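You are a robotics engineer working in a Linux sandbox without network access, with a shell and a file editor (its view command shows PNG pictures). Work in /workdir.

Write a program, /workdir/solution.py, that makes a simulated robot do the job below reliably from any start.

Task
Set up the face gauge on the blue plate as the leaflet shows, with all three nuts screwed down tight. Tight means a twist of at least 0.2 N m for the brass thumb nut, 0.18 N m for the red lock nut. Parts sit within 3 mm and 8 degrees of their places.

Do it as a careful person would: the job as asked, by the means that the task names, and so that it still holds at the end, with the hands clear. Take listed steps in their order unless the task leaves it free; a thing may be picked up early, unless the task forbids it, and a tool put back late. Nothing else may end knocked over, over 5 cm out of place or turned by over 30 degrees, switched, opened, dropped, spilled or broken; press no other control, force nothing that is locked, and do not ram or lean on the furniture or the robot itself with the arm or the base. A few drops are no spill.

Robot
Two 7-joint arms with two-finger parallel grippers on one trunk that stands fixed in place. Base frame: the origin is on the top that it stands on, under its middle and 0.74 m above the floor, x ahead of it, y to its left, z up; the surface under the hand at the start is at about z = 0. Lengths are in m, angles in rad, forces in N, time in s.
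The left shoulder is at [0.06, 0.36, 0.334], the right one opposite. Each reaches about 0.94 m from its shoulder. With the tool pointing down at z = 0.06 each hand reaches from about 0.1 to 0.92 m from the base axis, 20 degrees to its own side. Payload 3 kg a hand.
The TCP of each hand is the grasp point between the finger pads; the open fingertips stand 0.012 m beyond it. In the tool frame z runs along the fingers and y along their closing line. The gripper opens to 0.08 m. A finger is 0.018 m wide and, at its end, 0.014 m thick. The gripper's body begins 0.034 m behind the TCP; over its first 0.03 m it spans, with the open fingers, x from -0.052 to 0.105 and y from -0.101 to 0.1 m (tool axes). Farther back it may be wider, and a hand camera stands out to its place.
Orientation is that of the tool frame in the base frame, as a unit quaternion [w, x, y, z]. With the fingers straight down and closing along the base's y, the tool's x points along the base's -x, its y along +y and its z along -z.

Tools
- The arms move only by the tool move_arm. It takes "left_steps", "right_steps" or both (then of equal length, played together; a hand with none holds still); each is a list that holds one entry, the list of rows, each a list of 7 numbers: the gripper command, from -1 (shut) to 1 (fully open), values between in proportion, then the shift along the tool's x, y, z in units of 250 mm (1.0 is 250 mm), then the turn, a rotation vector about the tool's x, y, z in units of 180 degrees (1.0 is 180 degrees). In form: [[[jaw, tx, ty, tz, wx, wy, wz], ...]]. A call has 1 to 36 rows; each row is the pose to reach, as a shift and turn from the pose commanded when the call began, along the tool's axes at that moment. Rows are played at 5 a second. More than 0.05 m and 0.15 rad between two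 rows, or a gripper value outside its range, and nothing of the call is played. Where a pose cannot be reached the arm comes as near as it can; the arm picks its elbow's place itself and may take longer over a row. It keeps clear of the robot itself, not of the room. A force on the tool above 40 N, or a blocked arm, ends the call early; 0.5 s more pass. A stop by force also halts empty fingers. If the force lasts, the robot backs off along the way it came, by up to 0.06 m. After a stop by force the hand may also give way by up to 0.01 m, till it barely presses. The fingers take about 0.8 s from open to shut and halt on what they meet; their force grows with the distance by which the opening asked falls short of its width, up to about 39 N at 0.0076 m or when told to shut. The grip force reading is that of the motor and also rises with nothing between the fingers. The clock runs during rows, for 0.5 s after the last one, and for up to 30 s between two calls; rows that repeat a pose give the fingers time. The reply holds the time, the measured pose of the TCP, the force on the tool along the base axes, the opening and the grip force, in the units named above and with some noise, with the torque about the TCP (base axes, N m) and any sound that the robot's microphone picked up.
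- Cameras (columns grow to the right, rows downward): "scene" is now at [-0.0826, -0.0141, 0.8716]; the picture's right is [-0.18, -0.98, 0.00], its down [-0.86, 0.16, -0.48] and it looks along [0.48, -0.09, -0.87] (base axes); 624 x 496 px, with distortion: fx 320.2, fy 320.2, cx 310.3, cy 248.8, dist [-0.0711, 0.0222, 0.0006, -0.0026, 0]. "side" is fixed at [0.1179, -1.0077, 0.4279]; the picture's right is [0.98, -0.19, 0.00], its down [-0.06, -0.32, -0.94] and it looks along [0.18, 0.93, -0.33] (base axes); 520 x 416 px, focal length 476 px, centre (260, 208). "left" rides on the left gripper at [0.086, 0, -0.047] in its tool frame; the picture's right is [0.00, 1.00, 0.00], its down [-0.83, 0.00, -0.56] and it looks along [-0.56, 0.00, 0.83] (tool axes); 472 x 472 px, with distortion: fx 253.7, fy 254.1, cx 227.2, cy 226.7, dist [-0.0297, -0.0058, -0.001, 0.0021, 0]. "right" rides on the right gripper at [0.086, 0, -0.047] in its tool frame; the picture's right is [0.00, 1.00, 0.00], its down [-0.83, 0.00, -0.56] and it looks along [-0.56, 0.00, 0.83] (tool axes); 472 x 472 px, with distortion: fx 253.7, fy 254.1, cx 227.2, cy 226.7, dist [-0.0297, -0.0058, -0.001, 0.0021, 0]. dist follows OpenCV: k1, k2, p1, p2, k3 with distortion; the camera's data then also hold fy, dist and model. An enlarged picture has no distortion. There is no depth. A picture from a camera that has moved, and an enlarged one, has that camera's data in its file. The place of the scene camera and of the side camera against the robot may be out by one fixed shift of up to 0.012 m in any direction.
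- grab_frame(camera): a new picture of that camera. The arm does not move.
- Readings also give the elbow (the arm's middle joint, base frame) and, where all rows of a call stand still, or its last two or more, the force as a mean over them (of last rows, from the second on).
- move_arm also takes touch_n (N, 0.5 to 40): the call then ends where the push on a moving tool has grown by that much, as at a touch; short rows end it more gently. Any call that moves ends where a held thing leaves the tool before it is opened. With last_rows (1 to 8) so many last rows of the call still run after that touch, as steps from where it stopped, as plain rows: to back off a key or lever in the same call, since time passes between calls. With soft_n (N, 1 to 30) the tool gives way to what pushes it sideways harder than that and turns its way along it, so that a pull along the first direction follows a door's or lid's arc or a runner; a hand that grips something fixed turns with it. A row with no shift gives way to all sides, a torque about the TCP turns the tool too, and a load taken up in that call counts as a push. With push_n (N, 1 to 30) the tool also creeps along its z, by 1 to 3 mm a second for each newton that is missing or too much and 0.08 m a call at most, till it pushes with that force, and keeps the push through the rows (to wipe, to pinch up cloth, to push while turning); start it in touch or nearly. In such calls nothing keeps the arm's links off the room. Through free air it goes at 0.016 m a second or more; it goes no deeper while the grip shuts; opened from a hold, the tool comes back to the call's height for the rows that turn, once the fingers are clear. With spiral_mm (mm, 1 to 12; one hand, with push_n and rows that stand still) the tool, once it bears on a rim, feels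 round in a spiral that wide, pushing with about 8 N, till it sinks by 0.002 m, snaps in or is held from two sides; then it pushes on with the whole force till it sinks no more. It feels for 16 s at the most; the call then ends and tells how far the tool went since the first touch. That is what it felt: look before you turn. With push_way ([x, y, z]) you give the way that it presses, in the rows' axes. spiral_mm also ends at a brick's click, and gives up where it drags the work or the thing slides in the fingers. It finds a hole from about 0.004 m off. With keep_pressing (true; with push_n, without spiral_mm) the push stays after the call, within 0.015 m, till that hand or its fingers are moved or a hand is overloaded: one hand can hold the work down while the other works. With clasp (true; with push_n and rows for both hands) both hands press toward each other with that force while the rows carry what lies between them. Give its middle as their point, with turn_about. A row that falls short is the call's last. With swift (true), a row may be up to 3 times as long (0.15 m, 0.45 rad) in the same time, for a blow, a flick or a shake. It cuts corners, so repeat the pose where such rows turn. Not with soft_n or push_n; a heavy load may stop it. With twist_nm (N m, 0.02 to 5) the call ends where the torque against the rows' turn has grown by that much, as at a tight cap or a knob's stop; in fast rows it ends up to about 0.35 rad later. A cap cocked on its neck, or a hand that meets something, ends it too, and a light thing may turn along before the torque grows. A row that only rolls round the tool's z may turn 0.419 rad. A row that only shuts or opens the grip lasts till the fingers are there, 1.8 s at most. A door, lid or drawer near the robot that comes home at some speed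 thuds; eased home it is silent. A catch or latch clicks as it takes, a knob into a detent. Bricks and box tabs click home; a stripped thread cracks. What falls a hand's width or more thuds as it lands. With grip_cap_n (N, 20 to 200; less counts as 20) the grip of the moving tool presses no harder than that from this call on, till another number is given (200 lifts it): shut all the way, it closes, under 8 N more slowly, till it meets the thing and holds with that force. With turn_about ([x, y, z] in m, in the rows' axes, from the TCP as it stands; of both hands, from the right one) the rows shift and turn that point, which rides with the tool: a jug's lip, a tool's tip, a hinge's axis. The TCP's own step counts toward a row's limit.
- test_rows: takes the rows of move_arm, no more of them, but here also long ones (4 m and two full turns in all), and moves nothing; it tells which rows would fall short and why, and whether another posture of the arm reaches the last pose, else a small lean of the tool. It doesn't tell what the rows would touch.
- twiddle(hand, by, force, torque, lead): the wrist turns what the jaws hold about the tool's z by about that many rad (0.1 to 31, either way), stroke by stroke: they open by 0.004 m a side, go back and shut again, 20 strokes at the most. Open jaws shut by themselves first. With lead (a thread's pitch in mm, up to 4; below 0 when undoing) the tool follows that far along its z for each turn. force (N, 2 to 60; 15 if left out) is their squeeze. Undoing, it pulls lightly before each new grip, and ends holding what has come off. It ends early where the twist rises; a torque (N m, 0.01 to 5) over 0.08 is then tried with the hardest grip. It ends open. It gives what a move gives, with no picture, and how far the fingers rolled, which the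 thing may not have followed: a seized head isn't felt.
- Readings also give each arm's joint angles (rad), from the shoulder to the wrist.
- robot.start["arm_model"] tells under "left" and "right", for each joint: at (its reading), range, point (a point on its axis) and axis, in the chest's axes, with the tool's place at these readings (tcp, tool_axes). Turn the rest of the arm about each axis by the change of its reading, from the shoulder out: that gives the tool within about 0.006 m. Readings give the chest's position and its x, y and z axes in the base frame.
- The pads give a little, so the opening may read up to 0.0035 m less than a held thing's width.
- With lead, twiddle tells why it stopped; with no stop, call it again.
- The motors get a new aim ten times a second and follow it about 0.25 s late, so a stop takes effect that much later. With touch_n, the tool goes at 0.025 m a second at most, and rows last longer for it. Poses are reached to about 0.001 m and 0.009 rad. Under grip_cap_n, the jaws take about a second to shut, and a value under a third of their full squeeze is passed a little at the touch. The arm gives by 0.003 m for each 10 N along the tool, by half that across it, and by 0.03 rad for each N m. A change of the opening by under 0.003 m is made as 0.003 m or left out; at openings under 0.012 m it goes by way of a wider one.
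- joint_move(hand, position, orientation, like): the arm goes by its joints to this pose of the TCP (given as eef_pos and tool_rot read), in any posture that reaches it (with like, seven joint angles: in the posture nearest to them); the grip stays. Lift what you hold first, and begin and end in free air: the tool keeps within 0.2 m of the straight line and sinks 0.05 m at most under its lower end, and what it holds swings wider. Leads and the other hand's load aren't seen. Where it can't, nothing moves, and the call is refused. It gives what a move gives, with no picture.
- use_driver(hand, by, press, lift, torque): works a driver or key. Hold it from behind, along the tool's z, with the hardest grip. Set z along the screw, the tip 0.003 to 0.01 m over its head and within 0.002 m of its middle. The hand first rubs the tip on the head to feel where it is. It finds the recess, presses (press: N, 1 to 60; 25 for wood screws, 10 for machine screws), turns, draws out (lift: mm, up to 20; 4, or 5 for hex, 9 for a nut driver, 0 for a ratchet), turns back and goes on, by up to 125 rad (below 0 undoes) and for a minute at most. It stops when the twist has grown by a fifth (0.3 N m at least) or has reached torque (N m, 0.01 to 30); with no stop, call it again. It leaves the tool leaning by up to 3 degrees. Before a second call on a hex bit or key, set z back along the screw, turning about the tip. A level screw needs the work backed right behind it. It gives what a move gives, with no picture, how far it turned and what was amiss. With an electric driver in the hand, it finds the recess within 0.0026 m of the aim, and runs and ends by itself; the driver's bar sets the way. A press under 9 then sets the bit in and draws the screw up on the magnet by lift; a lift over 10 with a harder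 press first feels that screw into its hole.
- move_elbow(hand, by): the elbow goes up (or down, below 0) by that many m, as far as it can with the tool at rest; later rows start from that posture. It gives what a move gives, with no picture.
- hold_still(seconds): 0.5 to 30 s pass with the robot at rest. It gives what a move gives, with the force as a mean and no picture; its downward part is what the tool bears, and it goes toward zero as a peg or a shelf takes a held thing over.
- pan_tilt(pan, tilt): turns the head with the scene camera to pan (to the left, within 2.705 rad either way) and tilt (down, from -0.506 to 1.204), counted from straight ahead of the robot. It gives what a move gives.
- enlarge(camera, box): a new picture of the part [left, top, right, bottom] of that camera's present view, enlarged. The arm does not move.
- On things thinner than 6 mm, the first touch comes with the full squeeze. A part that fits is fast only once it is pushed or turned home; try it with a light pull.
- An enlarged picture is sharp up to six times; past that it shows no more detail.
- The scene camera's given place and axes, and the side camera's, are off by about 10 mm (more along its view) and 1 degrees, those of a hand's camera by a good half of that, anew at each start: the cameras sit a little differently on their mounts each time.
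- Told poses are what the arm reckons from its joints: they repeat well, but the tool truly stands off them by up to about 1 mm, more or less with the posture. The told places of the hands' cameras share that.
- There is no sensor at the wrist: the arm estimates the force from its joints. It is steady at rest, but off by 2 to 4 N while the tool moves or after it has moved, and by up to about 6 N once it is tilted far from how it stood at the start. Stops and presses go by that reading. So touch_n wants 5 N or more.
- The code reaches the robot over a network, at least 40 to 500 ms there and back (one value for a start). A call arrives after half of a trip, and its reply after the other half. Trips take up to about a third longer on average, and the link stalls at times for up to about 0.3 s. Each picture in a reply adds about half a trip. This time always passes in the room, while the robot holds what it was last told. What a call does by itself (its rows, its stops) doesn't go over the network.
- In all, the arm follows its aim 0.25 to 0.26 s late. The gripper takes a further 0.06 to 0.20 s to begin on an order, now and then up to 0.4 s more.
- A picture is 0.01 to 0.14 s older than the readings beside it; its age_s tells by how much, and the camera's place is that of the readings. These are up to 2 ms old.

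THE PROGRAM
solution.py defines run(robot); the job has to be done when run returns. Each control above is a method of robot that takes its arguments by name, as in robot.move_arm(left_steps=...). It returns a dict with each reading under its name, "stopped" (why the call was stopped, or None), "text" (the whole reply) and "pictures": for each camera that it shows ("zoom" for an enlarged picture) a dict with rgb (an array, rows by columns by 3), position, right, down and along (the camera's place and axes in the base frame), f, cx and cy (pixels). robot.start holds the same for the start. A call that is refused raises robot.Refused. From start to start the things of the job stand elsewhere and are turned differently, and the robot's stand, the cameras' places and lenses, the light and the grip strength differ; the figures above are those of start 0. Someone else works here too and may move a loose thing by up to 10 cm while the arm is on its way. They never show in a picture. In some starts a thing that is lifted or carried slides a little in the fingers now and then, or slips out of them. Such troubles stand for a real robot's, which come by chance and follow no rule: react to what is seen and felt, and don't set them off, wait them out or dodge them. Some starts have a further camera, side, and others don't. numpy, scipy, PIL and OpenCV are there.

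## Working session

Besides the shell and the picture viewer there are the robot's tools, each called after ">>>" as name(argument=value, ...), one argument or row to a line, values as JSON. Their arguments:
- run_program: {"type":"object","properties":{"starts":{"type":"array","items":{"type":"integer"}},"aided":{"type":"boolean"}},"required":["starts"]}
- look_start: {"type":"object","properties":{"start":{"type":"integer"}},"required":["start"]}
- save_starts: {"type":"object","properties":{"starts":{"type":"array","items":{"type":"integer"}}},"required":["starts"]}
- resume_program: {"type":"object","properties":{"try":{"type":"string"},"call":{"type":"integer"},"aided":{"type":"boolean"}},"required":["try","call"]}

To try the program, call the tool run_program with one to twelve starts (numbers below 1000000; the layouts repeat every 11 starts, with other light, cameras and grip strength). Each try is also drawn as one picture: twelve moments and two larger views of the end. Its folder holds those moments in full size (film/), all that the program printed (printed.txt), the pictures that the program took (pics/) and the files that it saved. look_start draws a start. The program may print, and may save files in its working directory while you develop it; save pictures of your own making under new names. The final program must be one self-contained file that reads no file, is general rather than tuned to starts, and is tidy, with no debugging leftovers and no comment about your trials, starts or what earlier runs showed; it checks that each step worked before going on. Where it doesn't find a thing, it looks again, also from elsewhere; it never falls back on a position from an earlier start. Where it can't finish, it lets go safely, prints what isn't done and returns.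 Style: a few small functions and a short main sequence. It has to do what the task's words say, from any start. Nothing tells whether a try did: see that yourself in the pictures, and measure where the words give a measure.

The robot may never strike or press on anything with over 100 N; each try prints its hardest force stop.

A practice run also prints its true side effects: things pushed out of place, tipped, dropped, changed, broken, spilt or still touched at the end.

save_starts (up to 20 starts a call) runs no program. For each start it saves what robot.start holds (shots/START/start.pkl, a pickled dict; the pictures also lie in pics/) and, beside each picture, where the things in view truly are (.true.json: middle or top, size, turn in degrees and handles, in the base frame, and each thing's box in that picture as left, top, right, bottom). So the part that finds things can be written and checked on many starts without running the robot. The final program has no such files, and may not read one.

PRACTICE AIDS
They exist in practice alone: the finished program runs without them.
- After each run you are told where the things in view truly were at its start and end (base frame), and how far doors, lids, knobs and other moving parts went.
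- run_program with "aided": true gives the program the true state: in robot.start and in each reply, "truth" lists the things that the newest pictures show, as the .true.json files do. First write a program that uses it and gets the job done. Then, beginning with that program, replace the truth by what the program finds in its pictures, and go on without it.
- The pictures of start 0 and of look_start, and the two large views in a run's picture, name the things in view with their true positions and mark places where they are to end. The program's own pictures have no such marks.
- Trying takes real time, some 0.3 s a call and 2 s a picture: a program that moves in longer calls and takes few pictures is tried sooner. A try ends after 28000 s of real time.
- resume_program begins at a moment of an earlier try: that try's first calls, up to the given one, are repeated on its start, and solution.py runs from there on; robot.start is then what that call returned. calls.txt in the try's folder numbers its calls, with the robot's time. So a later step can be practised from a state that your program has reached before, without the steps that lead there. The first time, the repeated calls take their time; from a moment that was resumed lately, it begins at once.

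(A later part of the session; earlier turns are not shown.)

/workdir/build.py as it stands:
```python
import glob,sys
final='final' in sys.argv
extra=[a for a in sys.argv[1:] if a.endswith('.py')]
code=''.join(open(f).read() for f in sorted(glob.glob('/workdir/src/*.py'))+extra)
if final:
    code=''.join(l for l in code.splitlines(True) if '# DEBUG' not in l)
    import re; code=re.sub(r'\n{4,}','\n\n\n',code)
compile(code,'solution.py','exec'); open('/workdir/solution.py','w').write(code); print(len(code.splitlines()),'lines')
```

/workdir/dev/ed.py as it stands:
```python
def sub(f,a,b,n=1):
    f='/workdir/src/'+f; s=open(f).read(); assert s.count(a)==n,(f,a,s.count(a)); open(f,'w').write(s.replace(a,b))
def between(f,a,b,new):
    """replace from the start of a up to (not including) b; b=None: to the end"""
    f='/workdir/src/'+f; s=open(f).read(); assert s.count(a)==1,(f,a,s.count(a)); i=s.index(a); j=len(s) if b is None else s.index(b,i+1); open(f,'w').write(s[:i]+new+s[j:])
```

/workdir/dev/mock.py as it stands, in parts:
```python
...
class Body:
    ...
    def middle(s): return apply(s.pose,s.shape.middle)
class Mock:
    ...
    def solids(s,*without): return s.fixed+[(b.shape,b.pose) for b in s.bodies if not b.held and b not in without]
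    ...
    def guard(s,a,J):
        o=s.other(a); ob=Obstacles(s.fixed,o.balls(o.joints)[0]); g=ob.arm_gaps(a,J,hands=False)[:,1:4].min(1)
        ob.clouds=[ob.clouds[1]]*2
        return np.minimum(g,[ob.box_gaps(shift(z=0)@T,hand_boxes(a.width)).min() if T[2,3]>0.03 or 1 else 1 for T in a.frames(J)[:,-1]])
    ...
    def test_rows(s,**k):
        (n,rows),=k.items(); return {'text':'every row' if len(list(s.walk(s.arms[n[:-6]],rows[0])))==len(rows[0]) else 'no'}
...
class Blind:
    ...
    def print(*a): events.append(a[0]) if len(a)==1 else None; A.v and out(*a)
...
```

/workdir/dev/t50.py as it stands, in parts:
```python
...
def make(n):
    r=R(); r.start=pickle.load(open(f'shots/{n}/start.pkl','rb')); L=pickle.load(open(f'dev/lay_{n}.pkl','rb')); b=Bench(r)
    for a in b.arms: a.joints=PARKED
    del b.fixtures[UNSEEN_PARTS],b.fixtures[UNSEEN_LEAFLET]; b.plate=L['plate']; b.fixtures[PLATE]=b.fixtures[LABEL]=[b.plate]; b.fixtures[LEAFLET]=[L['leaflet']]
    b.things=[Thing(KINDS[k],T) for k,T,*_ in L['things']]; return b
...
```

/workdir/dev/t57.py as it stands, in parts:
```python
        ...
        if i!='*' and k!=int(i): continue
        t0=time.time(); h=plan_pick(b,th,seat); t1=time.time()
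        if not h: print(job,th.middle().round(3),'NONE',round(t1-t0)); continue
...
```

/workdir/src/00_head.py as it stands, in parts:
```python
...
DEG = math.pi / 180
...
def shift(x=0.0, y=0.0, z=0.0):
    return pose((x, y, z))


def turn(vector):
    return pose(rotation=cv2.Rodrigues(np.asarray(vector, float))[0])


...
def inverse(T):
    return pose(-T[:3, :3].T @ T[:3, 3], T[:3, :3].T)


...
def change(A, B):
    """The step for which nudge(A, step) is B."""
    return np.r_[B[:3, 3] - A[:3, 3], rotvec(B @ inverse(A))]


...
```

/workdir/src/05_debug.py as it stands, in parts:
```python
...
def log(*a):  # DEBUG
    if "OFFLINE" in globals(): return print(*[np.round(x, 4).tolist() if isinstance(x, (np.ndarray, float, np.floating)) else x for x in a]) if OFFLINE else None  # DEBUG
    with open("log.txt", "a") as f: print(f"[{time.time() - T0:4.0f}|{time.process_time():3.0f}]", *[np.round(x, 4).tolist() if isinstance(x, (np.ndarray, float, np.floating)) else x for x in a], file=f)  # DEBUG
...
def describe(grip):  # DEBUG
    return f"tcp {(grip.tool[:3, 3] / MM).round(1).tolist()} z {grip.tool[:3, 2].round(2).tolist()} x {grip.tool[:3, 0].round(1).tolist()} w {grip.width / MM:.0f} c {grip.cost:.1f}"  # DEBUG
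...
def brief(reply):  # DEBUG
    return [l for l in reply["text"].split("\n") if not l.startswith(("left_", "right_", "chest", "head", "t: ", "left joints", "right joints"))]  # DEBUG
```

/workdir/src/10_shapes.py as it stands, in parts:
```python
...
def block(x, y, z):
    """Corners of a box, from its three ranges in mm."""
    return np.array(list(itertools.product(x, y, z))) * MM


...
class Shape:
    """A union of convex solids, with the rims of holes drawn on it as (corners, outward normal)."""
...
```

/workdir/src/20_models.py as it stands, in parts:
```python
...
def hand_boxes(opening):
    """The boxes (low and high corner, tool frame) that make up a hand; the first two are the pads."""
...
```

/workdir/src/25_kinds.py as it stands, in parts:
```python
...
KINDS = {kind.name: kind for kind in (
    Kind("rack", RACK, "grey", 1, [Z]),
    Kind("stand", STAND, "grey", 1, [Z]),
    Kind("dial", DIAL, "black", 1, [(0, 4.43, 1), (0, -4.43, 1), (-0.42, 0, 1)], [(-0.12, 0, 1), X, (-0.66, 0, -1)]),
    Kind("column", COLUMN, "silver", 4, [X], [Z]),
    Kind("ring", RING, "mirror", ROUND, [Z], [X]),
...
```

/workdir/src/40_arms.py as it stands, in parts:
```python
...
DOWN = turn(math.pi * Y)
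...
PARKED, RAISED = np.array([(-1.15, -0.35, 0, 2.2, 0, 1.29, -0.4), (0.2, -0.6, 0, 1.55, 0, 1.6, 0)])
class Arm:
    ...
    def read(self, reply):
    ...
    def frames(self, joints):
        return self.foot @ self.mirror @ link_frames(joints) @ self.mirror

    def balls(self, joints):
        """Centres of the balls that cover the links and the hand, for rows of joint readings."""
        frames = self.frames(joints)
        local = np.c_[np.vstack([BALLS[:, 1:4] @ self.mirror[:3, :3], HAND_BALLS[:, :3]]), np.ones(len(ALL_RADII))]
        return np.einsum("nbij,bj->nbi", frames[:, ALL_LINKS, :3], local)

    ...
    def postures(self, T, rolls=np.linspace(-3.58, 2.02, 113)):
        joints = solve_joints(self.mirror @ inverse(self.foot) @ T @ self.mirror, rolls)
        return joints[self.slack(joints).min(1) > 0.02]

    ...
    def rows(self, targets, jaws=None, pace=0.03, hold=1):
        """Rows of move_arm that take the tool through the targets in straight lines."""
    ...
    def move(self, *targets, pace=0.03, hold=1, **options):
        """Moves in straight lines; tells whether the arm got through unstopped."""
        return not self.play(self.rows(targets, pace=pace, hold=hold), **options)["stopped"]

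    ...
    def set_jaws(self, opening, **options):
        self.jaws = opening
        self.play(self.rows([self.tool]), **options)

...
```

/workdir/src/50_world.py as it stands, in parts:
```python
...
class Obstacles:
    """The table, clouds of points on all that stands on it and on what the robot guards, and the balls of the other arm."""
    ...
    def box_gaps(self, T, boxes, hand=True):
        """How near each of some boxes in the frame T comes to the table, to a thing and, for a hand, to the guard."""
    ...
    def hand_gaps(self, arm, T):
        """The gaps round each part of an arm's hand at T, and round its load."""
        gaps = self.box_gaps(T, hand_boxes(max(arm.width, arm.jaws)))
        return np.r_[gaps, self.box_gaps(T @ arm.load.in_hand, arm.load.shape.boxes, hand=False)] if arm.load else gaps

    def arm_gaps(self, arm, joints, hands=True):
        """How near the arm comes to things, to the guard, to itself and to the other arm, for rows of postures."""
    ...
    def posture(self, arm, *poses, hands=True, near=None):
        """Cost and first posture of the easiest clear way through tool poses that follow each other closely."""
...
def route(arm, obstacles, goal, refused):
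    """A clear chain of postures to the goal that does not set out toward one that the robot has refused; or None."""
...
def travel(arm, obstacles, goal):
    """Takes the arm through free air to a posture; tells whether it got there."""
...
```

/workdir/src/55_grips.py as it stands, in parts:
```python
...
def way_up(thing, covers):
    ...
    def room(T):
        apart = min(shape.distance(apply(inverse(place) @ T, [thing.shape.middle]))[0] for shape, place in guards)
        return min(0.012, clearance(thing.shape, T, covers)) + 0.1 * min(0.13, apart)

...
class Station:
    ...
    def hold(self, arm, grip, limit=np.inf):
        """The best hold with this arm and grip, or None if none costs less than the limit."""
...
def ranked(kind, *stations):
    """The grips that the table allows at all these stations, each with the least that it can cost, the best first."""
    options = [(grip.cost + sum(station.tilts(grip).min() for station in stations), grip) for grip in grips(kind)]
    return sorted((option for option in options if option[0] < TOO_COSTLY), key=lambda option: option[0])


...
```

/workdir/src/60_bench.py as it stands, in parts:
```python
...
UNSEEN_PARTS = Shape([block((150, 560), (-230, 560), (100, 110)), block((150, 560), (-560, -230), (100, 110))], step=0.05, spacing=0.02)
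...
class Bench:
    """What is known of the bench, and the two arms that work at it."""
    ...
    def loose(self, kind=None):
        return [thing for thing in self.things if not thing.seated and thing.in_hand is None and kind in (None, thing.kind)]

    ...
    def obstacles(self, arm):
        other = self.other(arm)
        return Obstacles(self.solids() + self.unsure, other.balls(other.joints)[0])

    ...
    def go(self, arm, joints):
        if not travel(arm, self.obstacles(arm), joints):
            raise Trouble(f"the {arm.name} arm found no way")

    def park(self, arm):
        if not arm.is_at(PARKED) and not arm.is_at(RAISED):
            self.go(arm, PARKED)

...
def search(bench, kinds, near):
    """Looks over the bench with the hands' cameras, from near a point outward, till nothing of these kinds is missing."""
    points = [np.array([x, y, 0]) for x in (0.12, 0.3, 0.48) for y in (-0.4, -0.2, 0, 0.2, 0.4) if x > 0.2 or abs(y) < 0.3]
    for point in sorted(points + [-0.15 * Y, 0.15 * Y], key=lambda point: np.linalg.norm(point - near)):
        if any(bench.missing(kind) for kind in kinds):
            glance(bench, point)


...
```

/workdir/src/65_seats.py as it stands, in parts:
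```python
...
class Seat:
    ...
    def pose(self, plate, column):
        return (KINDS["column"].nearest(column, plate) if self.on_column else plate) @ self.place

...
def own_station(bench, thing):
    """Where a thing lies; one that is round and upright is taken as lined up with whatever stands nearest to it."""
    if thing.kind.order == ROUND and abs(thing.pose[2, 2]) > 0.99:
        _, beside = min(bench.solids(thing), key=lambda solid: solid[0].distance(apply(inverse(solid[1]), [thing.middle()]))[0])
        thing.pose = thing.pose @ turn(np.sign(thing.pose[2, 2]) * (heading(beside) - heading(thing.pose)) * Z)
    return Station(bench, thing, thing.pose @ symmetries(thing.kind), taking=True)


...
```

```bash
cd /workdir && export OMP_NUM_THREADS=1 && sed -i 's/h=plan_pick(b,th,seat); t1/h=plan_pick(b,th,seat) or print("  shift") or plan_shift(b,th); t1/' dev/t57.py && cat > dev/t58.py <<'EOF'
exec(open('/workdir/dev/t50.py').read().split("if __name__")[0])
b=make(7); L,Rr=b.arms; th=b.loose(KINDS['ring'])[0]; p=th.middle()
for other in (PARKED,RAISED,np.array([-2.0,-0.35,0,2.2,0,1.29,-0.4]),np.array([-1.15,0.2,0,1.8,0,1.29,-0.4])):
  ob=Obstacles(b.solids(th),Rr.balls(other)[0]); print(other)
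  for yaw in range(0,360,45):
    out=[]
    for z in (0.014,0.094):
        T=shift(p[0],p[1],z)@turn(yaw*DEG*Z)@DOWN; J=L.postures(T); g=ob.arm_gaps(L,J); k=g.min(1).argmax()
        out+=[(g[k]*1000).round(),J[k].round(1),round(ob.box_gaps(T,hand_boxes(0.06))[2:].min()*1000)]
    print(yaw,*out)
EOF
(python dev/t58.py > /tmp/a.txt 2>&1 &);  python dev/t57.py 6:clamp:0 '4:clamp:1'; sleep 3; cat /tmp/a.txt
```

```text
  shift
6:clamp:0 [ 0.175 -0.256  0.005] left tcp [1.0, -4.0, 13.5] z [0.0, 0.0, -1.0] x [-0.0, -1.0, -0.0] w 60 c 1.9 cost 2.8 slant [0.028 0.028 0.065] [ 1.26  0.52  0.07  2.02 -0.06  0.61 -0.95] route 2 s 4 1
  shift
4:clamp:1 [ 0.227 -0.319  0.005] left tcp [1.0, -0.0, 13.5] z [0.0, 0.0, -1.0] x [-0.0, 1.0, 0.0] w 60 c 1.1 cost 1.3 slant [0.04  0.    0.065] [ 0.72  0.96  0.72  1.48 -0.71  0.97 -1.48] route 2 s 2 0
[-1.15 -0.35  0.    2.2   0.    1.29 -0.4 ]
0 [ 55. -54. 313. 512.  11.] [-0.3 -1.2  2.   2.1  1.4  1.   0.9] -8 [-21. -48. 293. 483.   9.] [ 1.2  0.5  0.5  2.2 -0.4  0.6  2. ] -8
45 [  1. -26. 313. 512.   7.] [ 0.6  1.1  1.   2.1 -1.3  0.9 -3. ] -10 [  8. -20. 297. 485.   5.] [-2.7 -1.2 -1.8  2.1 -1.4  1.2 -3. ] -10
90 [  2. -25. 310. 512.  34.] [-2.7 -1.6 -1.8  2.1 -1.7  1.4 -2.2] -10 [  9. -19. 297. 487.  14.] [ 0.4  1.4  1.4  2.1 -1.5  1.4 -2.2] 1
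135 [ -0. -28. 316. 512.  29.] [-2.4 -1.  -2.2  2.1 -1.3  0.8 -1.4] -5 [  6. -22. 296. 487.   8.] [-2.6 -1.1 -1.8  2.1 -1.3  1.1 -1.4] -5
180 [  1. -27. 313. 512.  11.] [ 0.7  1.1  1.   2.1 -1.3  0.9 -0.6] -8 [  7. -21. 297. 483.   9.] [ 0.5  1.2  1.3  2.1 -1.4  1.2 -0.6] -8
225 [  2. -26. 310. 512.   7.] [ 0.4  1.7  1.4  2.1 -1.8  1.4  0.2] -10 [  8. -20. 297. 485.   5.] [ 0.5  1.3  1.4  2.1 -1.4  1.3  0.2] -10
270 [  3. -25. 312. 512.  52.] [ 0.5  1.5  1.3  2.1 -1.7  1.3  1. ] 21 [  6. -22. 296. 487.  48.] [ 0.5  1.1  1.3  2.1 -1.3  1.1  0.9] 30
315 [  0. -27. 316. 512.  59.] [-2.5 -1.1 -2.1  2.1 -1.3  0.9  1.7] 5 [  7. -21. 296. 487.  46.] [ 0.5  1.2  1.3  2.1 -1.3  1.2  1.7] 35
[ 0.2  -0.6   0.    1.55  0.    1.6   0.  ]
0 [ 55. -54. 313. 551.  11.] [-0.3 -1.2  2.   2.1  1.4  1.   0.9] -8 [-21. -48. 293. 372.   6.] [ 1.2  0.5  0.5  2.2 -0.4  0.6  2. ] -8
45 [  1. -26. 313. 403.   7.] [ 0.6  1.1  1.   2.1 -1.3  0.9 -3. ] -10 [  8. -20. 297. 413.   5.] [-2.7 -1.2 -1.8  2.1 -1.4  1.2 -3. ] -10
90 [  2. -25. 310. 507.  26.] [-2.7 -1.6 -1.8  2.1 -1.7  1.4 -2.2] -10 [  9. -19. 297. 444.   6.] [ 0.4  1.4  1.4  2.1 -1.5  1.4 -2.2] 1
135 [ -0. -28. 316. 395.  26.] [-2.4 -1.  -2.2  2.1 -1.3  0.8 -1.4] -5 [  6. -22. 296. 391.   6.] [-2.6 -1.1 -1.8  2.1 -1.3  1.1 -1.4] -5
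180 [  1. -27. 313. 400.  11.] [ 0.7  1.1  1.   2.1 -1.3  0.9 -0.6] -8 [  7. -21. 297. 405.   6.] [ 0.5  1.2  1.3  2.1 -1.4  1.2 -0.6] -8
225 [  2. -26. 310. 520.   7.] [ 0.4  1.7  1.4  2.1 -1.8  1.4  0.2] -10 [  8. -20. 297. 427.   5.] [ 0.5  1.3  1.4  2.1 -1.4  1.3  0.2] -10
270 [  3. -25. 312. 486.  26.] [ 0.5  1.5  1.3  2.1 -1.7  1.3  1. ] 21 [  6. -22. 296. 387.   6.] [ 0.5  1.1  1.3  2.1 -1.3  1.1  0.9] 30
315 [  0. -27. 316. 398.  26.] [-2.5 -1.1 -2.1  2.1 -1.3  0.9  1.7] 5 [  7. -21. 296. 399.   6.] [ 0.5  1.2  1.3  2.1 -1.3  1.2  1.7] 35
[-2.   -0.35  0.    2.2   0.    1.29 -0.4 ]
0 [ 55. -54. 313. 459.  11.] [-0.3 -1.2  2.   2.1  1.4  1.   0.9] -8 [-21. -48. 293. 431.   0.] [ 1.2  0.5  0.5  2.2 -0.4  0.6  2. ] -8
45 [  1. -26. 313. 459.   7.] [ 0.6  1.1  1.   2.1 -1.3  0.9 -3. ] -10 [  8. -20. 297. 431.   5.] [-2.7 -1.2 -1.8  2.1 -1.4  1.2 -3. ] -10
90 [  2. -25. 310. 459.  34.] [-2.7 -1.6 -1.8  2.1 -1.7  1.4 -2.2] -10 [  9. -19. 297. 431.  14.] [ 0.4  1.4  1.4  2.1 -1.5  1.4 -2.2] 1
135 [ -0. -28. 316. 459.  29.] [-2.4 -1.  -2.2  2.1 -1.3  0.8 -1.4] -5 [  6. -22. 296. 431.   8.] [-2.6 -1.1 -1.8  2.1 -1.3  1.1 -1.4] -5
180 [  1. -27. 313. 459.  11.] [ 0.7  1.1  1.   2.1 -1.3  0.9 -0.6] -8 [  7. -21. 297. 431.   0.] [ 0.5  1.2  1.3  2.1 -1.4  1.2 -0.6] -8
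225 [  2. -26. 310. 459.   7.] [ 0.4  1.7  1.4  2.1 -1.8  1.4  0.2] -10 [  8. -20. 297. 431.   5.] [ 0.5  1.3  1.4  2.1 -1.4  1.3  0.2] -10
270 [  3. -25. 312. 459.  41.] [ 0.5  1.5  1.3  2.1 -1.7  1.3  1. ] 21 [  6. -22. 296. 431.  23.] [ 0.5  1.1  1.3  2.1 -1.3  1.1  0.9] 30
315 [  0. -27. 316. 459.  41.] [-2.5 -1.1 -2.1  2.1 -1.3  0.9  1.7] 5 [  7. -21. 296. 431.  23.] [ 0.5  1.2  1.3  2.1 -1.3  1.2  1.7] 35
[-1.15  0.2   0.    1.8   0.    1.29 -0.4 ]
0 [ 55. -54. 313. 608.  11.] [-0.3 -1.2  2.   2.1  1.4  1.   0.9] -8 [-21. -48. 293. 581.   9.] [ 1.2  0.5  0.5  2.2 -0.4  0.6  2. ] -8
45 [  1. -26. 313. 609.   7.] [ 0.6  1.1  1.   2.1 -1.3  0.9 -3. ] -10 [  8. -20. 297. 582.   5.] [-2.7 -1.2 -1.8  2.1 -1.4  1.2 -3. ] -10
90 [  2. -25. 310. 625.  34.] [-2.7 -1.6 -1.8  2.1 -1.7  1.4 -2.2] -10 [  9. -19. 297. 600.  14.] [ 0.4  1.4  1.4  2.1 -1.5  1.4 -2.2] 1
135 [ -0. -28. 316. 625.  29.] [-2.4 -1.  -2.2  2.1 -1.3  0.8 -1.4] -5 [  6. -22. 296. 601.   8.] [-2.6 -1.1 -1.8  2.1 -1.3  1.1 -1.4] -5
180 [  1. -27. 313. 608.  11.] [ 0.7  1.1  1.   2.1 -1.3  0.9 -0.6] -8 [  7. -21. 297. 581.   9.] [ 0.5  1.2  1.3  2.1 -1.4  1.2 -0.6] -8
225 [  2. -26. 310. 609.   7.] [ 0.4  1.7  1.4  2.1 -1.8  1.4  0.2] -10 [  8. -20. 297. 582.   5.] [ 0.5  1.3  1.4  2.1 -1.4  1.3  0.2] -10
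270 [  3. -25. 312. 625.  52.] [ 0.5  1.5  1.3  2.1 -1.7  1.3  1. ] 21 [  6. -22. 296. 614.  48.] [ 0.5  1.1  1.3  2.1 -1.3  1.1  0.9] 30
315 [  0. -27. 316. 625.  59.] [-2.5 -1.1 -2.1  2.1 -1.3  0.9  1.7] 5 [  7. -21. 296. 614.  46.] [ 0.5  1.2  1.3  2.1 -1.3  1.2  1.7] 35
```

```bash
cd /workdir && export OMP_NUM_THREADS=1 && cat > dev/t59.py <<'EOF'
exec(open('/workdir/dev/t50.py').read().split("if __name__")[0])
b=make(7); th=b.loose(KINDS['ring'])[0]
for a in b.arms: a.joints=PARKED.copy(); a.tool=a.frames(a.joints)[0,-1]; a.jaws=a.width=0.04
st=own_station(b,th); rows=[]
for least,g in ranked(th.kind,st):
    if least>12: break
    for a in b.arms:
        h=st.hold(a,g)
        if h: rows.append((g.cost+h.cost,h))
rows.sort(key=lambda r:r[0])
for name in ('left','right'):
  for c,h in [r for r in rows if r[1].arm.name==name][:6]:
    a=h.arm; ob=b.obstacles(a); F=a.frames(h.joints)[0]; r=route(a,ob,h.joints,[])
    print(round(c,1),a.name,describe(h.grip),'z',h.tool[:3,2].round(1),'x',h.tool[:3,0].round(1),h.joints.round(2),'elbow',F[3,:3,3].round(2),(ob.arm_gaps(a,h.joints)*1000).round(),round(ob.hand_gaps(a,F[-1]).min()*1000),'route',r and len(r),flush=True)
EOF
time python dev/t59.py
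```

```text
12.5 left tcp [-10.7, 0.0, 16.2] z [-0.26, 0.0, -0.97] x [-1.0, 0.0, 0.3] w 51 c 5.2 z [-0.1  0.2 -1. ] x [-0.5  0.8  0.3] [ 0.66  0.91  1.1   2.04 -0.77  1.02  1.15] elbow [0.23 0.14 0.5 ] [[ 39.  11. 320. 440.  12.]] 27 route None
13.3 left tcp [-10.7, 0.0, 18.2] z [-0.26, 0.0, -0.97] x [-1.0, 0.0, 0.3] w 51 c 6.0 z [-0.1  0.2 -1. ] x [-0.5  0.8  0.3] [ 0.66  0.91  1.1   2.04 -0.77  1.02  1.15] elbow [0.23 0.14 0.5 ] [[ 39.  11. 320. 440.  12.]] 27 route None
9.8 right tcp [-1.9, 0.0, 14.8] z [-0.26, 0.0, -0.97] x [-1.0, 0.0, 0.3] w 52 c 1.9 z [ 0.1 -0.2 -1. ] x [ 0.5 -0.8  0.3] [-2.22  1.46 -1.47  2.92  1.43  1.6  -0.94] elbow [-0.2  -0.56  0.36] [[ 38.   7.  52. 761. 316.]] 3 route None
10.0 right tcp [-1.9, 0.0, 17.3] z [-0.26, 0.0, -0.97] x [-1.0, 0.0, 0.3] w 52 c 2.3 z [ 0.1 -0.2 -1. ] x [ 0.5 -0.8  0.3] [-2.22  1.46 -1.47  2.92  1.43  1.6  -0.94] elbow [-0.2  -0.56  0.36] [[ 38.   7.  52. 761. 316.]] 3 route None
real	0m21.267s
user	0m20.800s
sys	0m0.224s
```

```bash
cd /workdir && export OMP_NUM_THREADS=1 && cat > /tmp/e.py <<'EOF'
exec(open('/workdir/dev/ed.py').read())
sub('55_grips.py','0.1 * min(0.13, apart)','0.1 * min(0.115, apart)')
EOF
python /tmp/e.py; cat > dev/exp8.py <<'EOF'

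def run(robot):
    bench = Bench(robot); out = []
    for arm in bench.arms:
        arm.move(shift(z=max(0, 0.42 - arm.tool[2, 3])) @ arm.tool, pace=0.04)
    for arm in bench.arms: bench.park(arm)
    for arm in bench.arms:
        arm.set_jaws(0.06)
        for stage_yaw in (90, 270):
            S = shift(0.3, -0.17, 0.3) @ turn(stage_yaw * DEG * Z) @ DOWN
            found = bench.obstacles(arm).posture(arm, S)
            if not found or not travel(arm, bench.obstacles(arm), found[1]): log("skip", arm.name, stage_yaw); continue
            for yaw, pitch in itertools.product(range(stage_yaw - 75, stage_yaw + 91, 15), (-30, -15, 0, 15, 30)):
                T = shift(-0.0256, -0.18, 0.008) @ turn(yaw * DEG * Z) @ turn(pitch * DEG * Y) @ DOWN @ shift(z=-0.0075)
                L = T @ shift(z=-0.08)
                poses = [pose(S[:3, 3], L[:3, :3])] + [pose(L[:3, 3] + s * np.array([0.3, 0, 0.06]), L[:3, :3]) for s in np.linspace(1, 0, 16)] + [T @ shift(z=-b) for b in (0.06, 0.04, 0.02, 0)]
                rows = [[0.5, *(s[:3] / 0.25).tolist(), *(s[3:] / math.pi).tolist()] for s in (change(np.eye(4), inverse(arm.tool) @ P) for P in poses)]
                try: text = robot.test_rows(**{arm.name + "_steps": [rows]})["text"]
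                except robot.Refused as e: text = "refused " + str(e)
                out.append(dict(arm=arm.name, yaw=yaw, pitch=pitch, poses=poses, text=text, joints=arm.joints))
            pickle.dump(out, open("guard.pkl", "wb"))
        bench.park(arm)
EOF
python build.py dev/harness.py dev/exp8.py
```

```text
2216 lines
```

>>> run_program(
  starts=[227],
  aided=true,
)

```text
start 227: the program ran to its end; ended at 141 s after 254 calls; force stops 0; side effects: none; picture: runs/021_start227/film.png
truly, at the start (base frame, m): rest button middle [0.119, 0.032, 0.012], turned 35.0 degrees; rest button middle [0.377, 0.331, 0.012], turned -175.0 degrees; rest button middle [0.446, 0.055, 0.012], turned 112.0 degrees; centring pilot middle [0.079, 0.195, 0.025], turned 142.0 degrees; green-banded ring middle [-0.024, -0.18, 0.008], turned 2.0 degrees; riser sleeve middle [0.391, 0.037, 0.014], turned 166.0 degrees; strap clamp middle [0.251, -0.234, 0.006], turned -118.0 degrees; riser sleeve middle [0.302, -0.093, 0.014], turned 108.0 degrees; strap clamp middle [0.159, -0.164, 0.006], turned 119.0 degrees; square column middle [0.265, 0.255, 0.056], turned -90.0 degrees; dial gauge middle [0.345, 0.157, 0.015], turned 59.0 degrees; brass thumb nut middle [0.356, -0.119, 0.008], turned 31.0 degrees; brass thumb nut middle [0.309, -0.231, 0.008], turned -139.0 degrees; red lock nut middle [0.357, -0.172, 0.008], turned -57.0 degrees; leaflet middle [0.583, 0.01, 0.133], turned -90.0 degrees; dial stand middle [0.375, 0.241, 0.025], turned -90.0 degrees
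truly, at the end (base frame, m): rest button middle [0.119, 0.032, 0.012], turned 35.0 degrees; rest button middle [0.377, 0.331, 0.012], turned -175.0 degrees; rest button middle [0.446, 0.055, 0.012], turned 112.0 degrees; centring pilot middle [0.079, 0.195, 0.025], turned 142.0 degrees; green-banded ring middle [-0.024, -0.18, 0.008], turned 2.0 degrees; riser sleeve middle [0.391, 0.037, 0.014], turned 166.0 degrees; strap clamp middle [0.251, -0.234, 0.006], turned -118.0 degrees; riser sleeve middle [0.302, -0.093, 0.014], turned 108.0 degrees; strap clamp middle [0.159, -0.164, 0.006], turned 119.0 degrees; square column middle [0.265, 0.255, 0.056], turned -90.0 degrees; dial gauge middle [0.345, 0.157, 0.015], turned 59.0 degrees; brass thumb nut middle [0.356, -0.119, 0.008], turned 31.0 degrees; brass thumb nut middle [0.309, -0.231, 0.008], turned -139.0 degrees; red lock nut middle [0.357, -0.172, 0.008], turned -57.0 degrees
```

```bash
cd /workdir && export OMP_NUM_THREADS=1 && cat runs/021_start227/log.txt | cut -c1-200 | head; cat > dev/t60.py <<'EOF'
exec(open('/workdir/dev/t50.py').read().split("if __name__")[0]); import re
D=pickle.load(open('runs/021_start227/guard.pkl','rb')); b=make(7); th=b.loose(KINDS['ring'])[0]
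for d in D:
    arm=b.arms[d['arm']=='right']; ob=Obstacles(b.solids(th),b.other(arm).balls(PARKED)[0]); mine=[]
    for T in (d['poses'][-5],d['poses'][-1]):
        J=arm.postures(T); mine.append((round(ob.arm_gaps(arm,J).min(1).max()*1000) if len(J) else None, round(ob.box_gaps(T,hand_boxes(0.06))[2:].min()*1000)))
    t=d['text']; m=re.search(r'short: (row .*?) \(row \d+: (.*?); short by ([\d.]+) m.*?; (.*)\)',t)
    if m: rows=[int(x) for x in re.findall(r'\d+',m[1])]; t=f'{rows[0]}..{rows[-1]} {m[2][-22:]} {m[3]} | {m[4][:60]}'
    if min(x[1] for x in mine)>-12 or not m: print(d['arm'][0],d['yaw'],d['pitch'],mine,t[:130])
EOF
python dev/t60.py
```

```text
l 15 -15 [(-25, 2), (-26, -11)] 1..21 (1 is at the shoulder) 0.0 | no clear posture reaches the last pose from here; it does wi
l 15 0 [(-23, -8), (-25, -8)] 1..21 (1 is at the shoulder) 0.002 | no clear posture reaches the last pose from here; it does wi
l 15 15 [(-26, -9), (-26, -9)] 1..21 (1 is at the shoulder) 0.002 | no clear posture reaches the last pose from here; it does wi
l 15 30 [(8, -8), (3, -9)] 1..21 (1 is at the shoulder) 0.002 | no clear posture reaches the last pose from here; it does wi
l 30 -15 [(-11, -6), (-17, -9)] 1..21 (1 is at the shoulder) 0.0 | no clear posture reaches the last pose from here; it does wi
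l 30 0 [(-20, -6), (-26, -6)] 1..21 (1 is at the shoulder) 0.001 | no clear posture reaches the last pose from here; it does wi
l 30 15 [(-8, -3), (-25, -6)] 1..8 (1 is at the shoulder) 0.0 | another posture of the arm reaches the last pose
l 30 30 [(33, -1), (22, -3)] 1..12 (1 is at the shoulder) 0.001 | another posture of the arm reaches the last pose
l 45 0 [(-21, -9), (-27, -9)] 15..21  meet the robot's body 0.017 | another posture of the arm reaches the last pose
l 45 15 [(4, 1), (-10, -1)] 20..21  meet the robot's body 0.006 | another posture of the arm reaches the last pose
l 60 0 [(-22, 2), (-28, -2)] every row is in reach
l 60 15 [(13, 16), (4, 16)] 20..21  meet the robot's body 0.019 | another posture of the arm reaches the last pose
l 60 30 [(-2, -30), (2, 8)] every row is in reach
l 75 0 [(-23, 15), (-25, -7)] 19..21  meet the robot's body 0.014 | no clear posture reaches the last pose from here; it does wi
l 75 15 [(4, 19), (5, 9)] 17..21  meet the robot's body 0.02 | another posture of the arm reaches the last pose
l 75 30 [(-36, -30), (-25, 11)] every row is in reach
l 90 0 [(-20, 2), (-26, -11)] 16..21  meet the robot's body 0.02 | no clear posture reaches the last pose from here; it does wi
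l 90 15 [(-24, 28), (-16, 9)] 17..21  meet the robot's body 0.02 | no clear posture reaches the last pose from here; it does wi
l 105 0 [(-21, -9), (-27, -8)] 16..21  meet the robot's body 0.02 | no clear posture reaches the last pose from here; it does wi
l 105 15 [(-44, 21), (-28, 7)] 16..21  meet the robot's body 0.02 | no clear posture reaches the last pose from here; it does wi
l 120 0 [(-22, -9), (-28, -9)] 16..21  meet the robot's body 0.02 | no clear posture reaches the last pose from here; it does wi
l 120 15 [(-46, 18), (-44, 7)] 15..21  meet the robot's body 0.02 | no clear posture reaches the last pose from here; it does wi
l 135 0 [(-22, -4), (-25, -4)] 18..21  meet the robot's body 0.015 | no clear posture reaches the last pose from here; it does wi
l 135 15 [(-47, 2), (-22, 10)] 14..21  meet the robot's body 0.01 | no clear posture reaches the last pose from here; it does wi
l 150 0 [(-19, 14), (-26, -3)] 12..21  meet the robot's body 0.013 | no clear posture reaches the last pose from here; it does wi
l 150 15 [(-47, 8), (-19, 2)] 14..21  meet the robot's body 0.02 | no clear posture reaches the last pose from here; it does wi
l 150 30 [(-45, 6), (-2, 8)] 11..21  meet the robot's body 0.017 | another posture of the arm reaches the last pose
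l 165 0 [(-20, 8), (-27, -6)] 12..21  meet the robot's body 0.015 | no clear posture reaches the last pose from here; it does wi
l 165 15 [(-45, 26), (-41, -4)] 11..21  meet the robot's body 0.017 | no clear posture reaches the last pose from here; it does wi
l 165 30 [(-19, 26), (4, -2)] 10..21  meet the robot's body 0.023 | another posture of the arm reaches the last pose
l 180 0 [(-21, -7), (-27, -7)] 12..21  meet the robot's body 0.015 | no clear posture reaches the last pose from here; it does wi
l 180 15 [(-40, 17), (-28, -9)] 10..21  meet the robot's body 0.014 | no clear posture reaches the last pose from here; it does wi
l 180 30 [(-46, 17), (3, -9)] 7..21  meet the robot's body 0.019 | no clear posture reaches the last pose from here; it does wi
l 195 -30 [(8, -8), (3, -9)] 15..21  meet the robot's body 0.006 | no clear posture reaches the last pose from here; it does wi
l 195 -15 [(-3, -9), (-21, -9)] 13..21  meet the robot's body 0.01 | no clear posture reaches the last pose from here; it does wi
l 195 0 [(-22, -8), (-28, -8)] 12..21  meet the robot's body 0.017 | no clear posture reaches the last pose from here; it does wi
l 195 15 [(-24, 2), (-25, -11)] 10..21  meet the robot's body 0.014 | no clear posture reaches the last pose from here; it does wi
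l 210 -30 [(33, -1), (22, -6)] every row is in reach
l 210 -15 [(-7, -3), (-25, -6)] 20..21  meet the robot's body 0.008 | no clear posture reaches the last pose from here; it does wi
l 210 0 [(-23, -6), (-25, -6)] 13..21  meet the robot's body 0.02 | no clear posture reaches the last pose from here; it does wi
l 210 15 [(-10, -6), (-16, -9)] 3..21 uld meet the other arm 0.005 | no clear posture reaches the last pose from here; it does wi
l 225 -30 [(31, -25), (30, -6)] every row is in reach
l 225 -15 [(-19, 1), (-10, -1)] 21..21  meet the robot's body 0.017 | another posture of the arm reaches the last pose
l 225 0 [(-20, -9), (-26, -9)] 14..21  meet the robot's body 0.008 | another posture of the arm reaches the last pose
l 240 -30 [(-2, -30), (2, -6)] every row is in reach
l 240 -15 [(0, 16), (4, 16)] 20..21  meet the robot's body 0.019 | another posture of the arm reaches the last pose
l 240 0 [(-21, 2), (-27, 2)] every row is in reach
l 255 -15 [(4, -6), (4, 10)] 17..21  meet the robot's body 0.009 | another posture of the arm reaches the last pose
l 255 0 [(-22, 21), (-28, 21)] every row is in reach
l 270 -15 [(-25, -9), (-17, 10)] 17..21  meet the robot's body 0.02 | another posture of the arm reaches the last pose
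l 270 0 [(-23, 30), (-25, 22)] every row is in reach
l 285 -15 [(-49, 2), (-28, 19)] 16..21  meet the robot's body 0.018 | another posture of the arm reaches the last pose
l 285 0 [(-20, 31), (-26, 22)] every row is in reach
l 285 15 [(-18, -8), (-4, 7)] 6..21 uld meet the other arm 0.013 | another posture of the arm reaches the last pose
l 300 -15 [(-44, 18), (-43, 19)] 15..21  meet the robot's body 0.018 | another posture of the arm reaches the last pose
l 300 0 [(-21, 46), (-27, 22)] every row is in reach
l 300 15 [(-20, -5), (-5, 10)] 7..21 uld meet the other arm 0.008 | another posture of the arm reaches the last pose
l 315 -15 [(-48, 2), (-58, 15)] 14..21  meet the robot's body 0.018 | another posture of the arm reaches the last pose
l 315 0 [(-22, 36), (-28, 6)] every row is in reach
l 330 -30 [(-45, 6), (-5, -6)] 10..21  meet the robot's body 0.013 | another posture of the arm reaches the last pose
l 330 -15 [(-47, 8), (-46, 2)] 13..21  meet the robot's body 0.01 | another posture of the arm reaches the last pose
l 330 0 [(-23, 22), (-25, -3)] 12..21  meet the robot's body 0.017 | another posture of the arm reaches the last pose
l 345 -30 [(-19, 26), (0, -6)] 8..21  meet the robot's body 0.009 | another posture of the arm reaches the last pose
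l 345 -15 [(-51, 26), (-48, -4)] 11..21  meet the robot's body 0.02 | no clear posture reaches the last pose from here; it does wi
l 345 0 [(-34, 8), (-40, -6)] 12..21  meet the robot's body 0.017 | no clear posture reaches the last pose from here; it does wi
l 360 -30 [(-47, 17), (-3, -9)] 7..21  meet the robot's body 0.018 | no clear posture reaches the last pose from here; it does wi
l 360 -15 [(-41, 17), (-58, -9)] 10..21  meet the robot's body 0.014 | no clear posture reaches the last pose from here; it does wi
l 360 0 [(-49, -7), (-55, -7)] 12..21  meet the robot's body 0.015 | no clear posture reaches the last pose from here; it does wi
r 15 -15 [(22, 2), (15, -11)] 2..21 (1 is at the shoulder) 0.089 | no clear posture reaches the last pose from here; it does wi
r 15 0 [(1, -8), (3, -8)] 4..21 (1 is at the shoulder) 0.011 | no clear posture reaches the last pose from here; it does wi
r 15 15 [(-3, -9), (-1, -9)] 9..21 (1 is at the shoulder) 0.011 | no clear posture reaches the last pose from here; it does wi
r 15 30 [(8, -8), (3, -9)] 15..21 (1 is at the shoulder) 0.022 | no clear posture reaches the last pose from here; it does wi
r 30 -15 [(4, -6), (2, -9)] 2..21 (1 is at the shoulder) 0.096 | no clear posture reaches the last pose from here; it does wi
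r 30 0 [(0, -6), (2, -6)] 4..21 (1 is at the shoulder) 0.011 | no clear posture reaches the last pose from here; it does wi
r 30 15 [(15, -3), (9, -6)] 10..21 (1 is at the shoulder) 0.014 | another posture of the arm reaches the last pose
r 30 30 [(33, -1), (22, -3)] every row is in reach
r 45 0 [(5, -9), (7, -9)] 4..21 (1 is at the shoulder) 0.011 | another posture of the arm reaches the last pose
r 45 15 [(34, 1), (24, -1)] 11..21 (1 is at the shoulder) 0.013 | another posture of the arm reaches the last pose
r 45 30 [(31, -25), (29, -6)] every row is in reach
r 60 0 [(8, 2), (19, -2)] 4..21 (1 is at the shoulder) 0.011 | another posture of the arm reaches the last pose
r 60 15 [(2, 16), (38, 16)] 12..21 (1 is at the shoulder) 0.011 | another posture of the arm reaches the last pose
r 60 30 [(-2, -30), (2, 8)] every row is in reach
r 75 0 [(7, 15), (35, -7)] 4..21 (1 is at the shoulder) 0.011 | no clear posture reaches the last pose from here; it does wi
r 75 15 [(-40, 19), (28, 9)] every row is in reach
r 75 30 [(-36, -30), (-25, 11)] every row is in reach
r 90 0 [(7, 2), (34, -11)] 4..21 (1 is at the shoulder) 0.011 | no clear posture reaches the last pose from here; it does wi
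r 90 15 [(5, 28), (24, 9)] 21..21  meet the robot's body 0.007 | no clear posture reaches the last pose from here; it does wi
r 105 0 [(2, -9), (23, -8)] 4..21 (1 is at the shoulder) 0.011 | no clear posture reaches the last pose from here; it does wi
r 105 15 [(6, 21), (26, 7)] 11..21 (1 is at the shoulder) 0.01 | no clear posture reaches the last pose from here; it does wi
r 120 0 [(0, -9), (22, -9)] 4..21 (1 is at the shoulder) 0.011 | no clear posture reaches the last pose from here; it does wi
r 120 15 [(16, 18), (29, 7)] 8..16 (1 is at the shoulder) 0.018 | another posture of the arm reaches the last pose
r 135 0 [(7, -4), (29, -4)] 4..21 (1 is at the shoulder) 0.011 | no clear posture reaches the last pose from here; it does wi
r 135 15 [(33, 2), (34, 10)] 5..21 (1 is at the shoulder) 0.01 | another posture of the arm reaches the last pose
r 135 30 [(-12, -22), (20, -6)] every row is in reach
r 150 0 [(7, 14), (41, -3)] 4..21 (1 is at the shoulder) 0.01 | another posture of the arm reaches the last pose
r 150 15 [(24, 8), (46, 2)] 3..21 (1 is at the shoulder) 0.01 | another posture of the arm reaches the last pose
r 150 30 [(22, 6), (45, 8)] 4..7 (1 is at the shoulder) 0.005 | another posture of the arm reaches the last pose
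r 165 0 [(8, 8), (25, -6)] 4..21 (1 is at the shoulder) 0.011 | no clear posture reaches the last pose from here; it does wi
r 165 15 [(-14, 26), (43, -4)] 2..21 (1 is at the shoulder) 0.04 | no clear posture reaches the last pose from here; it does wi
r 165 30 [(61, 26), (67, -2)] 2..21  meet the robot's body 0.11 | another posture of the arm reaches the last pose
r 180 0 [(7, -7), (11, -7)] 4..21 (1 is at the shoulder) 0.011 | no clear posture reaches the last pose from here; it does wi
r 180 15 [(27, 17), (31, -9)] 2..21  meet the robot's body 0.084 | no clear posture reaches the last pose from here; it does wi
r 180 30 [(70, 17), (48, -9)] 2..21  meet the robot's body 0.152 | no clear posture reaches the last pose from here; it does wi
r 195 -30 [(8, -8), (3, -9)] 1..21  meet the robot's body 0.0 | no clear posture reaches the last pose from here; it does wi
r 195 -15 [(-3, -9), (-1, -9)] 1..21  meet the robot's body 0.0 | no clear posture reaches the last pose from here
r 195 0 [(1, -8), (3, -8)] 1..21  meet the robot's body 0.0 | no clear posture reaches the last pose from here; it does wi
r 195 15 [(22, 2), (15, -11)] 1..21 (1 is at the shoulder) 0.001 | no clear posture reaches the last pose from here; it does wi
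r 210 -30 [(33, -1), (22, -6)] 1..21  meet the robot's body 0.0 | another posture of the arm reaches the last pose
r 210 -15 [(15, -3), (9, -6)] 1..21  meet the robot's body 0.0 | no clear posture reaches the last pose from here; it does wi
r 210 0 [(0, -6), (2, -6)] 1..21  meet the robot's body 0.0 | no clear posture reaches the last pose from here; it does wi
r 210 15 [(4, -6), (2, -9)] 1..21 (1 is at the shoulder) 0.002 | no clear posture reaches the last pose from here; it does wi
r 225 -15 [(34, 1), (24, -1)] 1..21  meet the robot's body 0.0 | another posture of the arm reaches the last pose
r 225 0 [(5, -9), (7, -9)] 2..21  meet the robot's body 0.13 | another posture of the arm reaches the last pose
r 240 -15 [(1, 16), (38, 16)] 6..21 (1 is at the shoulder) 0.005 | another posture of the arm reaches the last pose
r 240 0 [(8, 2), (19, 2)] 4..21 (1 is at the shoulder) 0.009 | another posture of the arm reaches the last pose
r 255 -15 [(-40, -6), (28, 10)] 9..21 (1 is at the shoulder) 0.01 | another posture of the arm reaches the last pose
r 255 0 [(7, 21), (35, 21)] 4..21 (1 is at the shoulder) 0.009 | another posture of the arm reaches the last pose
r 270 -15 [(5, -9), (24, 10)] 11..21 (1 is at the shoulder) 0.005 | another posture of the arm reaches the last pose
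r 270 0 [(7, 30), (47, 22)] 4..21 (1 is at the shoulder) 0.009 | another posture of the arm reaches the last pose
r 285 -15 [(6, 2), (1, 19)] 11..21 (1 is at the shoulder) 0.011 | another posture of the arm reaches the last pose
r 285 0 [(7, 31), (46, 22)] 4..21 (1 is at the shoulder) 0.009 | another posture of the arm reaches the last pose
r 285 15 [(None, -8), (-4, 7)] 3..21 (1 is at the shoulder) 0.021 | another posture of the arm reaches the last pose
r 300 -15 [(16, 18), (3, 19)] 8..21 (1 is at the shoulder) 0.019 | no clear posture reaches the last pose from here; it does wi
r 300 0 [(8, 46), (48, 22)] 4..21 (1 is at the shoulder) 0.009 | another posture of the arm reaches the last pose
r 300 15 [(None, -5), (-6, 10)] 4..21 (1 is at the shoulder) 0.019 | another posture of the arm reaches the last pose
r 315 -30 [(-12, -22), (20, -6)] every row is in reach
r 315 -15 [(32, 2), (46, 15)] 5..21 (1 is at the shoulder) 0.012 | another posture of the arm reaches the last pose
r 315 0 [(7, 36), (47, 6)] 4..21 (1 is at the shoulder) 0.009 | another posture of the arm reaches the last pose
r 330 -30 [(22, 6), (45, -6)] 4..7 (1 is at the shoulder) 0.008 | another posture of the arm reaches the last pose
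r 330 -15 [(28, 8), (49, 2)] 3..21 (1 is at the shoulder) 0.014 | another posture of the arm reaches the last pose
r 330 0 [(7, 22), (41, -3)] 4..21 (1 is at the shoulder) 0.009 | no clear posture reaches the last pose from here; it does wi
r 345 -30 [(61, 26), (69, -6)] 2..21 (1 is at the shoulder) 0.116 | another posture of the arm reaches the last pose
r 345 -15 [(-17, 26), (42, -4)] 2..21 (1 is at the shoulder) 0.039 | no clear posture reaches the last pose from here; it does wi
r 345 0 [(7, 8), (25, -6)] 4..21 (1 is at the shoulder) 0.009 | no clear posture reaches the last pose from here; it does wi
r 360 -30 [(70, 17), (48, -9)] 2..21 (1 is at the shoulder) 0.157 | no clear posture reaches the last pose from here; it does wi
r 360 -15 [(27, 17), (31, -9)] 2..21 (1 is at the shoulder) 0.069 | no clear posture reaches the last pose from here; it does wi
r 360 0 [(8, -7), (11, -7)] 4..21 (1 is at the shoulder) 0.009 | no clear posture reaches the last pose from here; it does wicat: runs/021_start227/log.txt: No such file or directory
```

```bash
cd /workdir && export OMP_NUM_THREADS=1 && cat > dev/exp9.py <<'EOF'

def run(robot):
    bench = Bench(robot); out = []
    del bench.fixtures[UNSEEN_PARTS]; bench.fixtures[Shape([block((200, 560), (0, 400), (90, 100))], step=0.05, spacing=0.02)] = [np.eye(4)]
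    for arm in bench.arms:
        arm.move(shift(z=max(0, 0.42 - arm.tool[2, 3])) @ arm.tool, pace=0.04)
    for arm in bench.arms: bench.park(arm); arm.set_jaws(0.03)
    def probe(tag, arm, A, B, picture=False):
        high = A.copy(); high[2, 3] = max(0.2, A[2, 3])
        found = bench.obstacles(arm).posture(arm, high)
        if not found or not travel(arm, bench.obstacles(arm), found[1]): log("skip", tag); return
        arm.move(A); arm.move(B, pace=0.015)
        o = bench.other(arm); o.read(arm.reply)
        out.append(dict(tag=tag, arm=arm.name, joints=arm.joints, other=o.joints, tool=arm.tool, text=brief(arm.reply))); log(tag, arm.tool[:3, 3], arm.joints, brief(arm.reply))
        pickle.dump(out, open("guard.pkl", "wb"))
        if picture: robot.grab_frame(camera="scene")
        arm.move(A); arm.move(high)
    for arm in bench.arms:
        s = arm.side
        for y, z, yaw in ((0.18, 0.04, 270), (0.18, 0.1, 300), (0.15, 0.04, 270), (0.12, 0.1, 270), (0.2, 0.1, 285)):
            R = turn(s * yaw * DEG * Z) @ DOWN
            probe(("mast", y, z, yaw), arm, shift(0.2, -s * y, z) @ R, shift(-0.16, -s * y, z) @ R, y == 0.18 and z < 0.05)
        bench.park(arm)
    left, right = bench.arms
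    for name, posture in (("parked", PARKED), ("raised", RAISED)):
        bench.park(left); bench.go(right, posture)
        for bearing, z in itertools.product((10, 42, 80), (0.035, 0.065, 0.1)):
            d = np.array([math.cos(bearing * DEG), math.sin(bearing * DEG), 0]); R = turn((bearing + 180) * DEG * Z) @ DOWN
            probe((name, bearing, z), left, pose(np.array([0.06, -0.36, z]) + 0.235 * d) @ R, pose(np.array([0.06, -0.36, z]) + 0.12 * d) @ R)
EOF
python build.py dev/harness.py dev/exp9.py
```

```text
2223 lines
```

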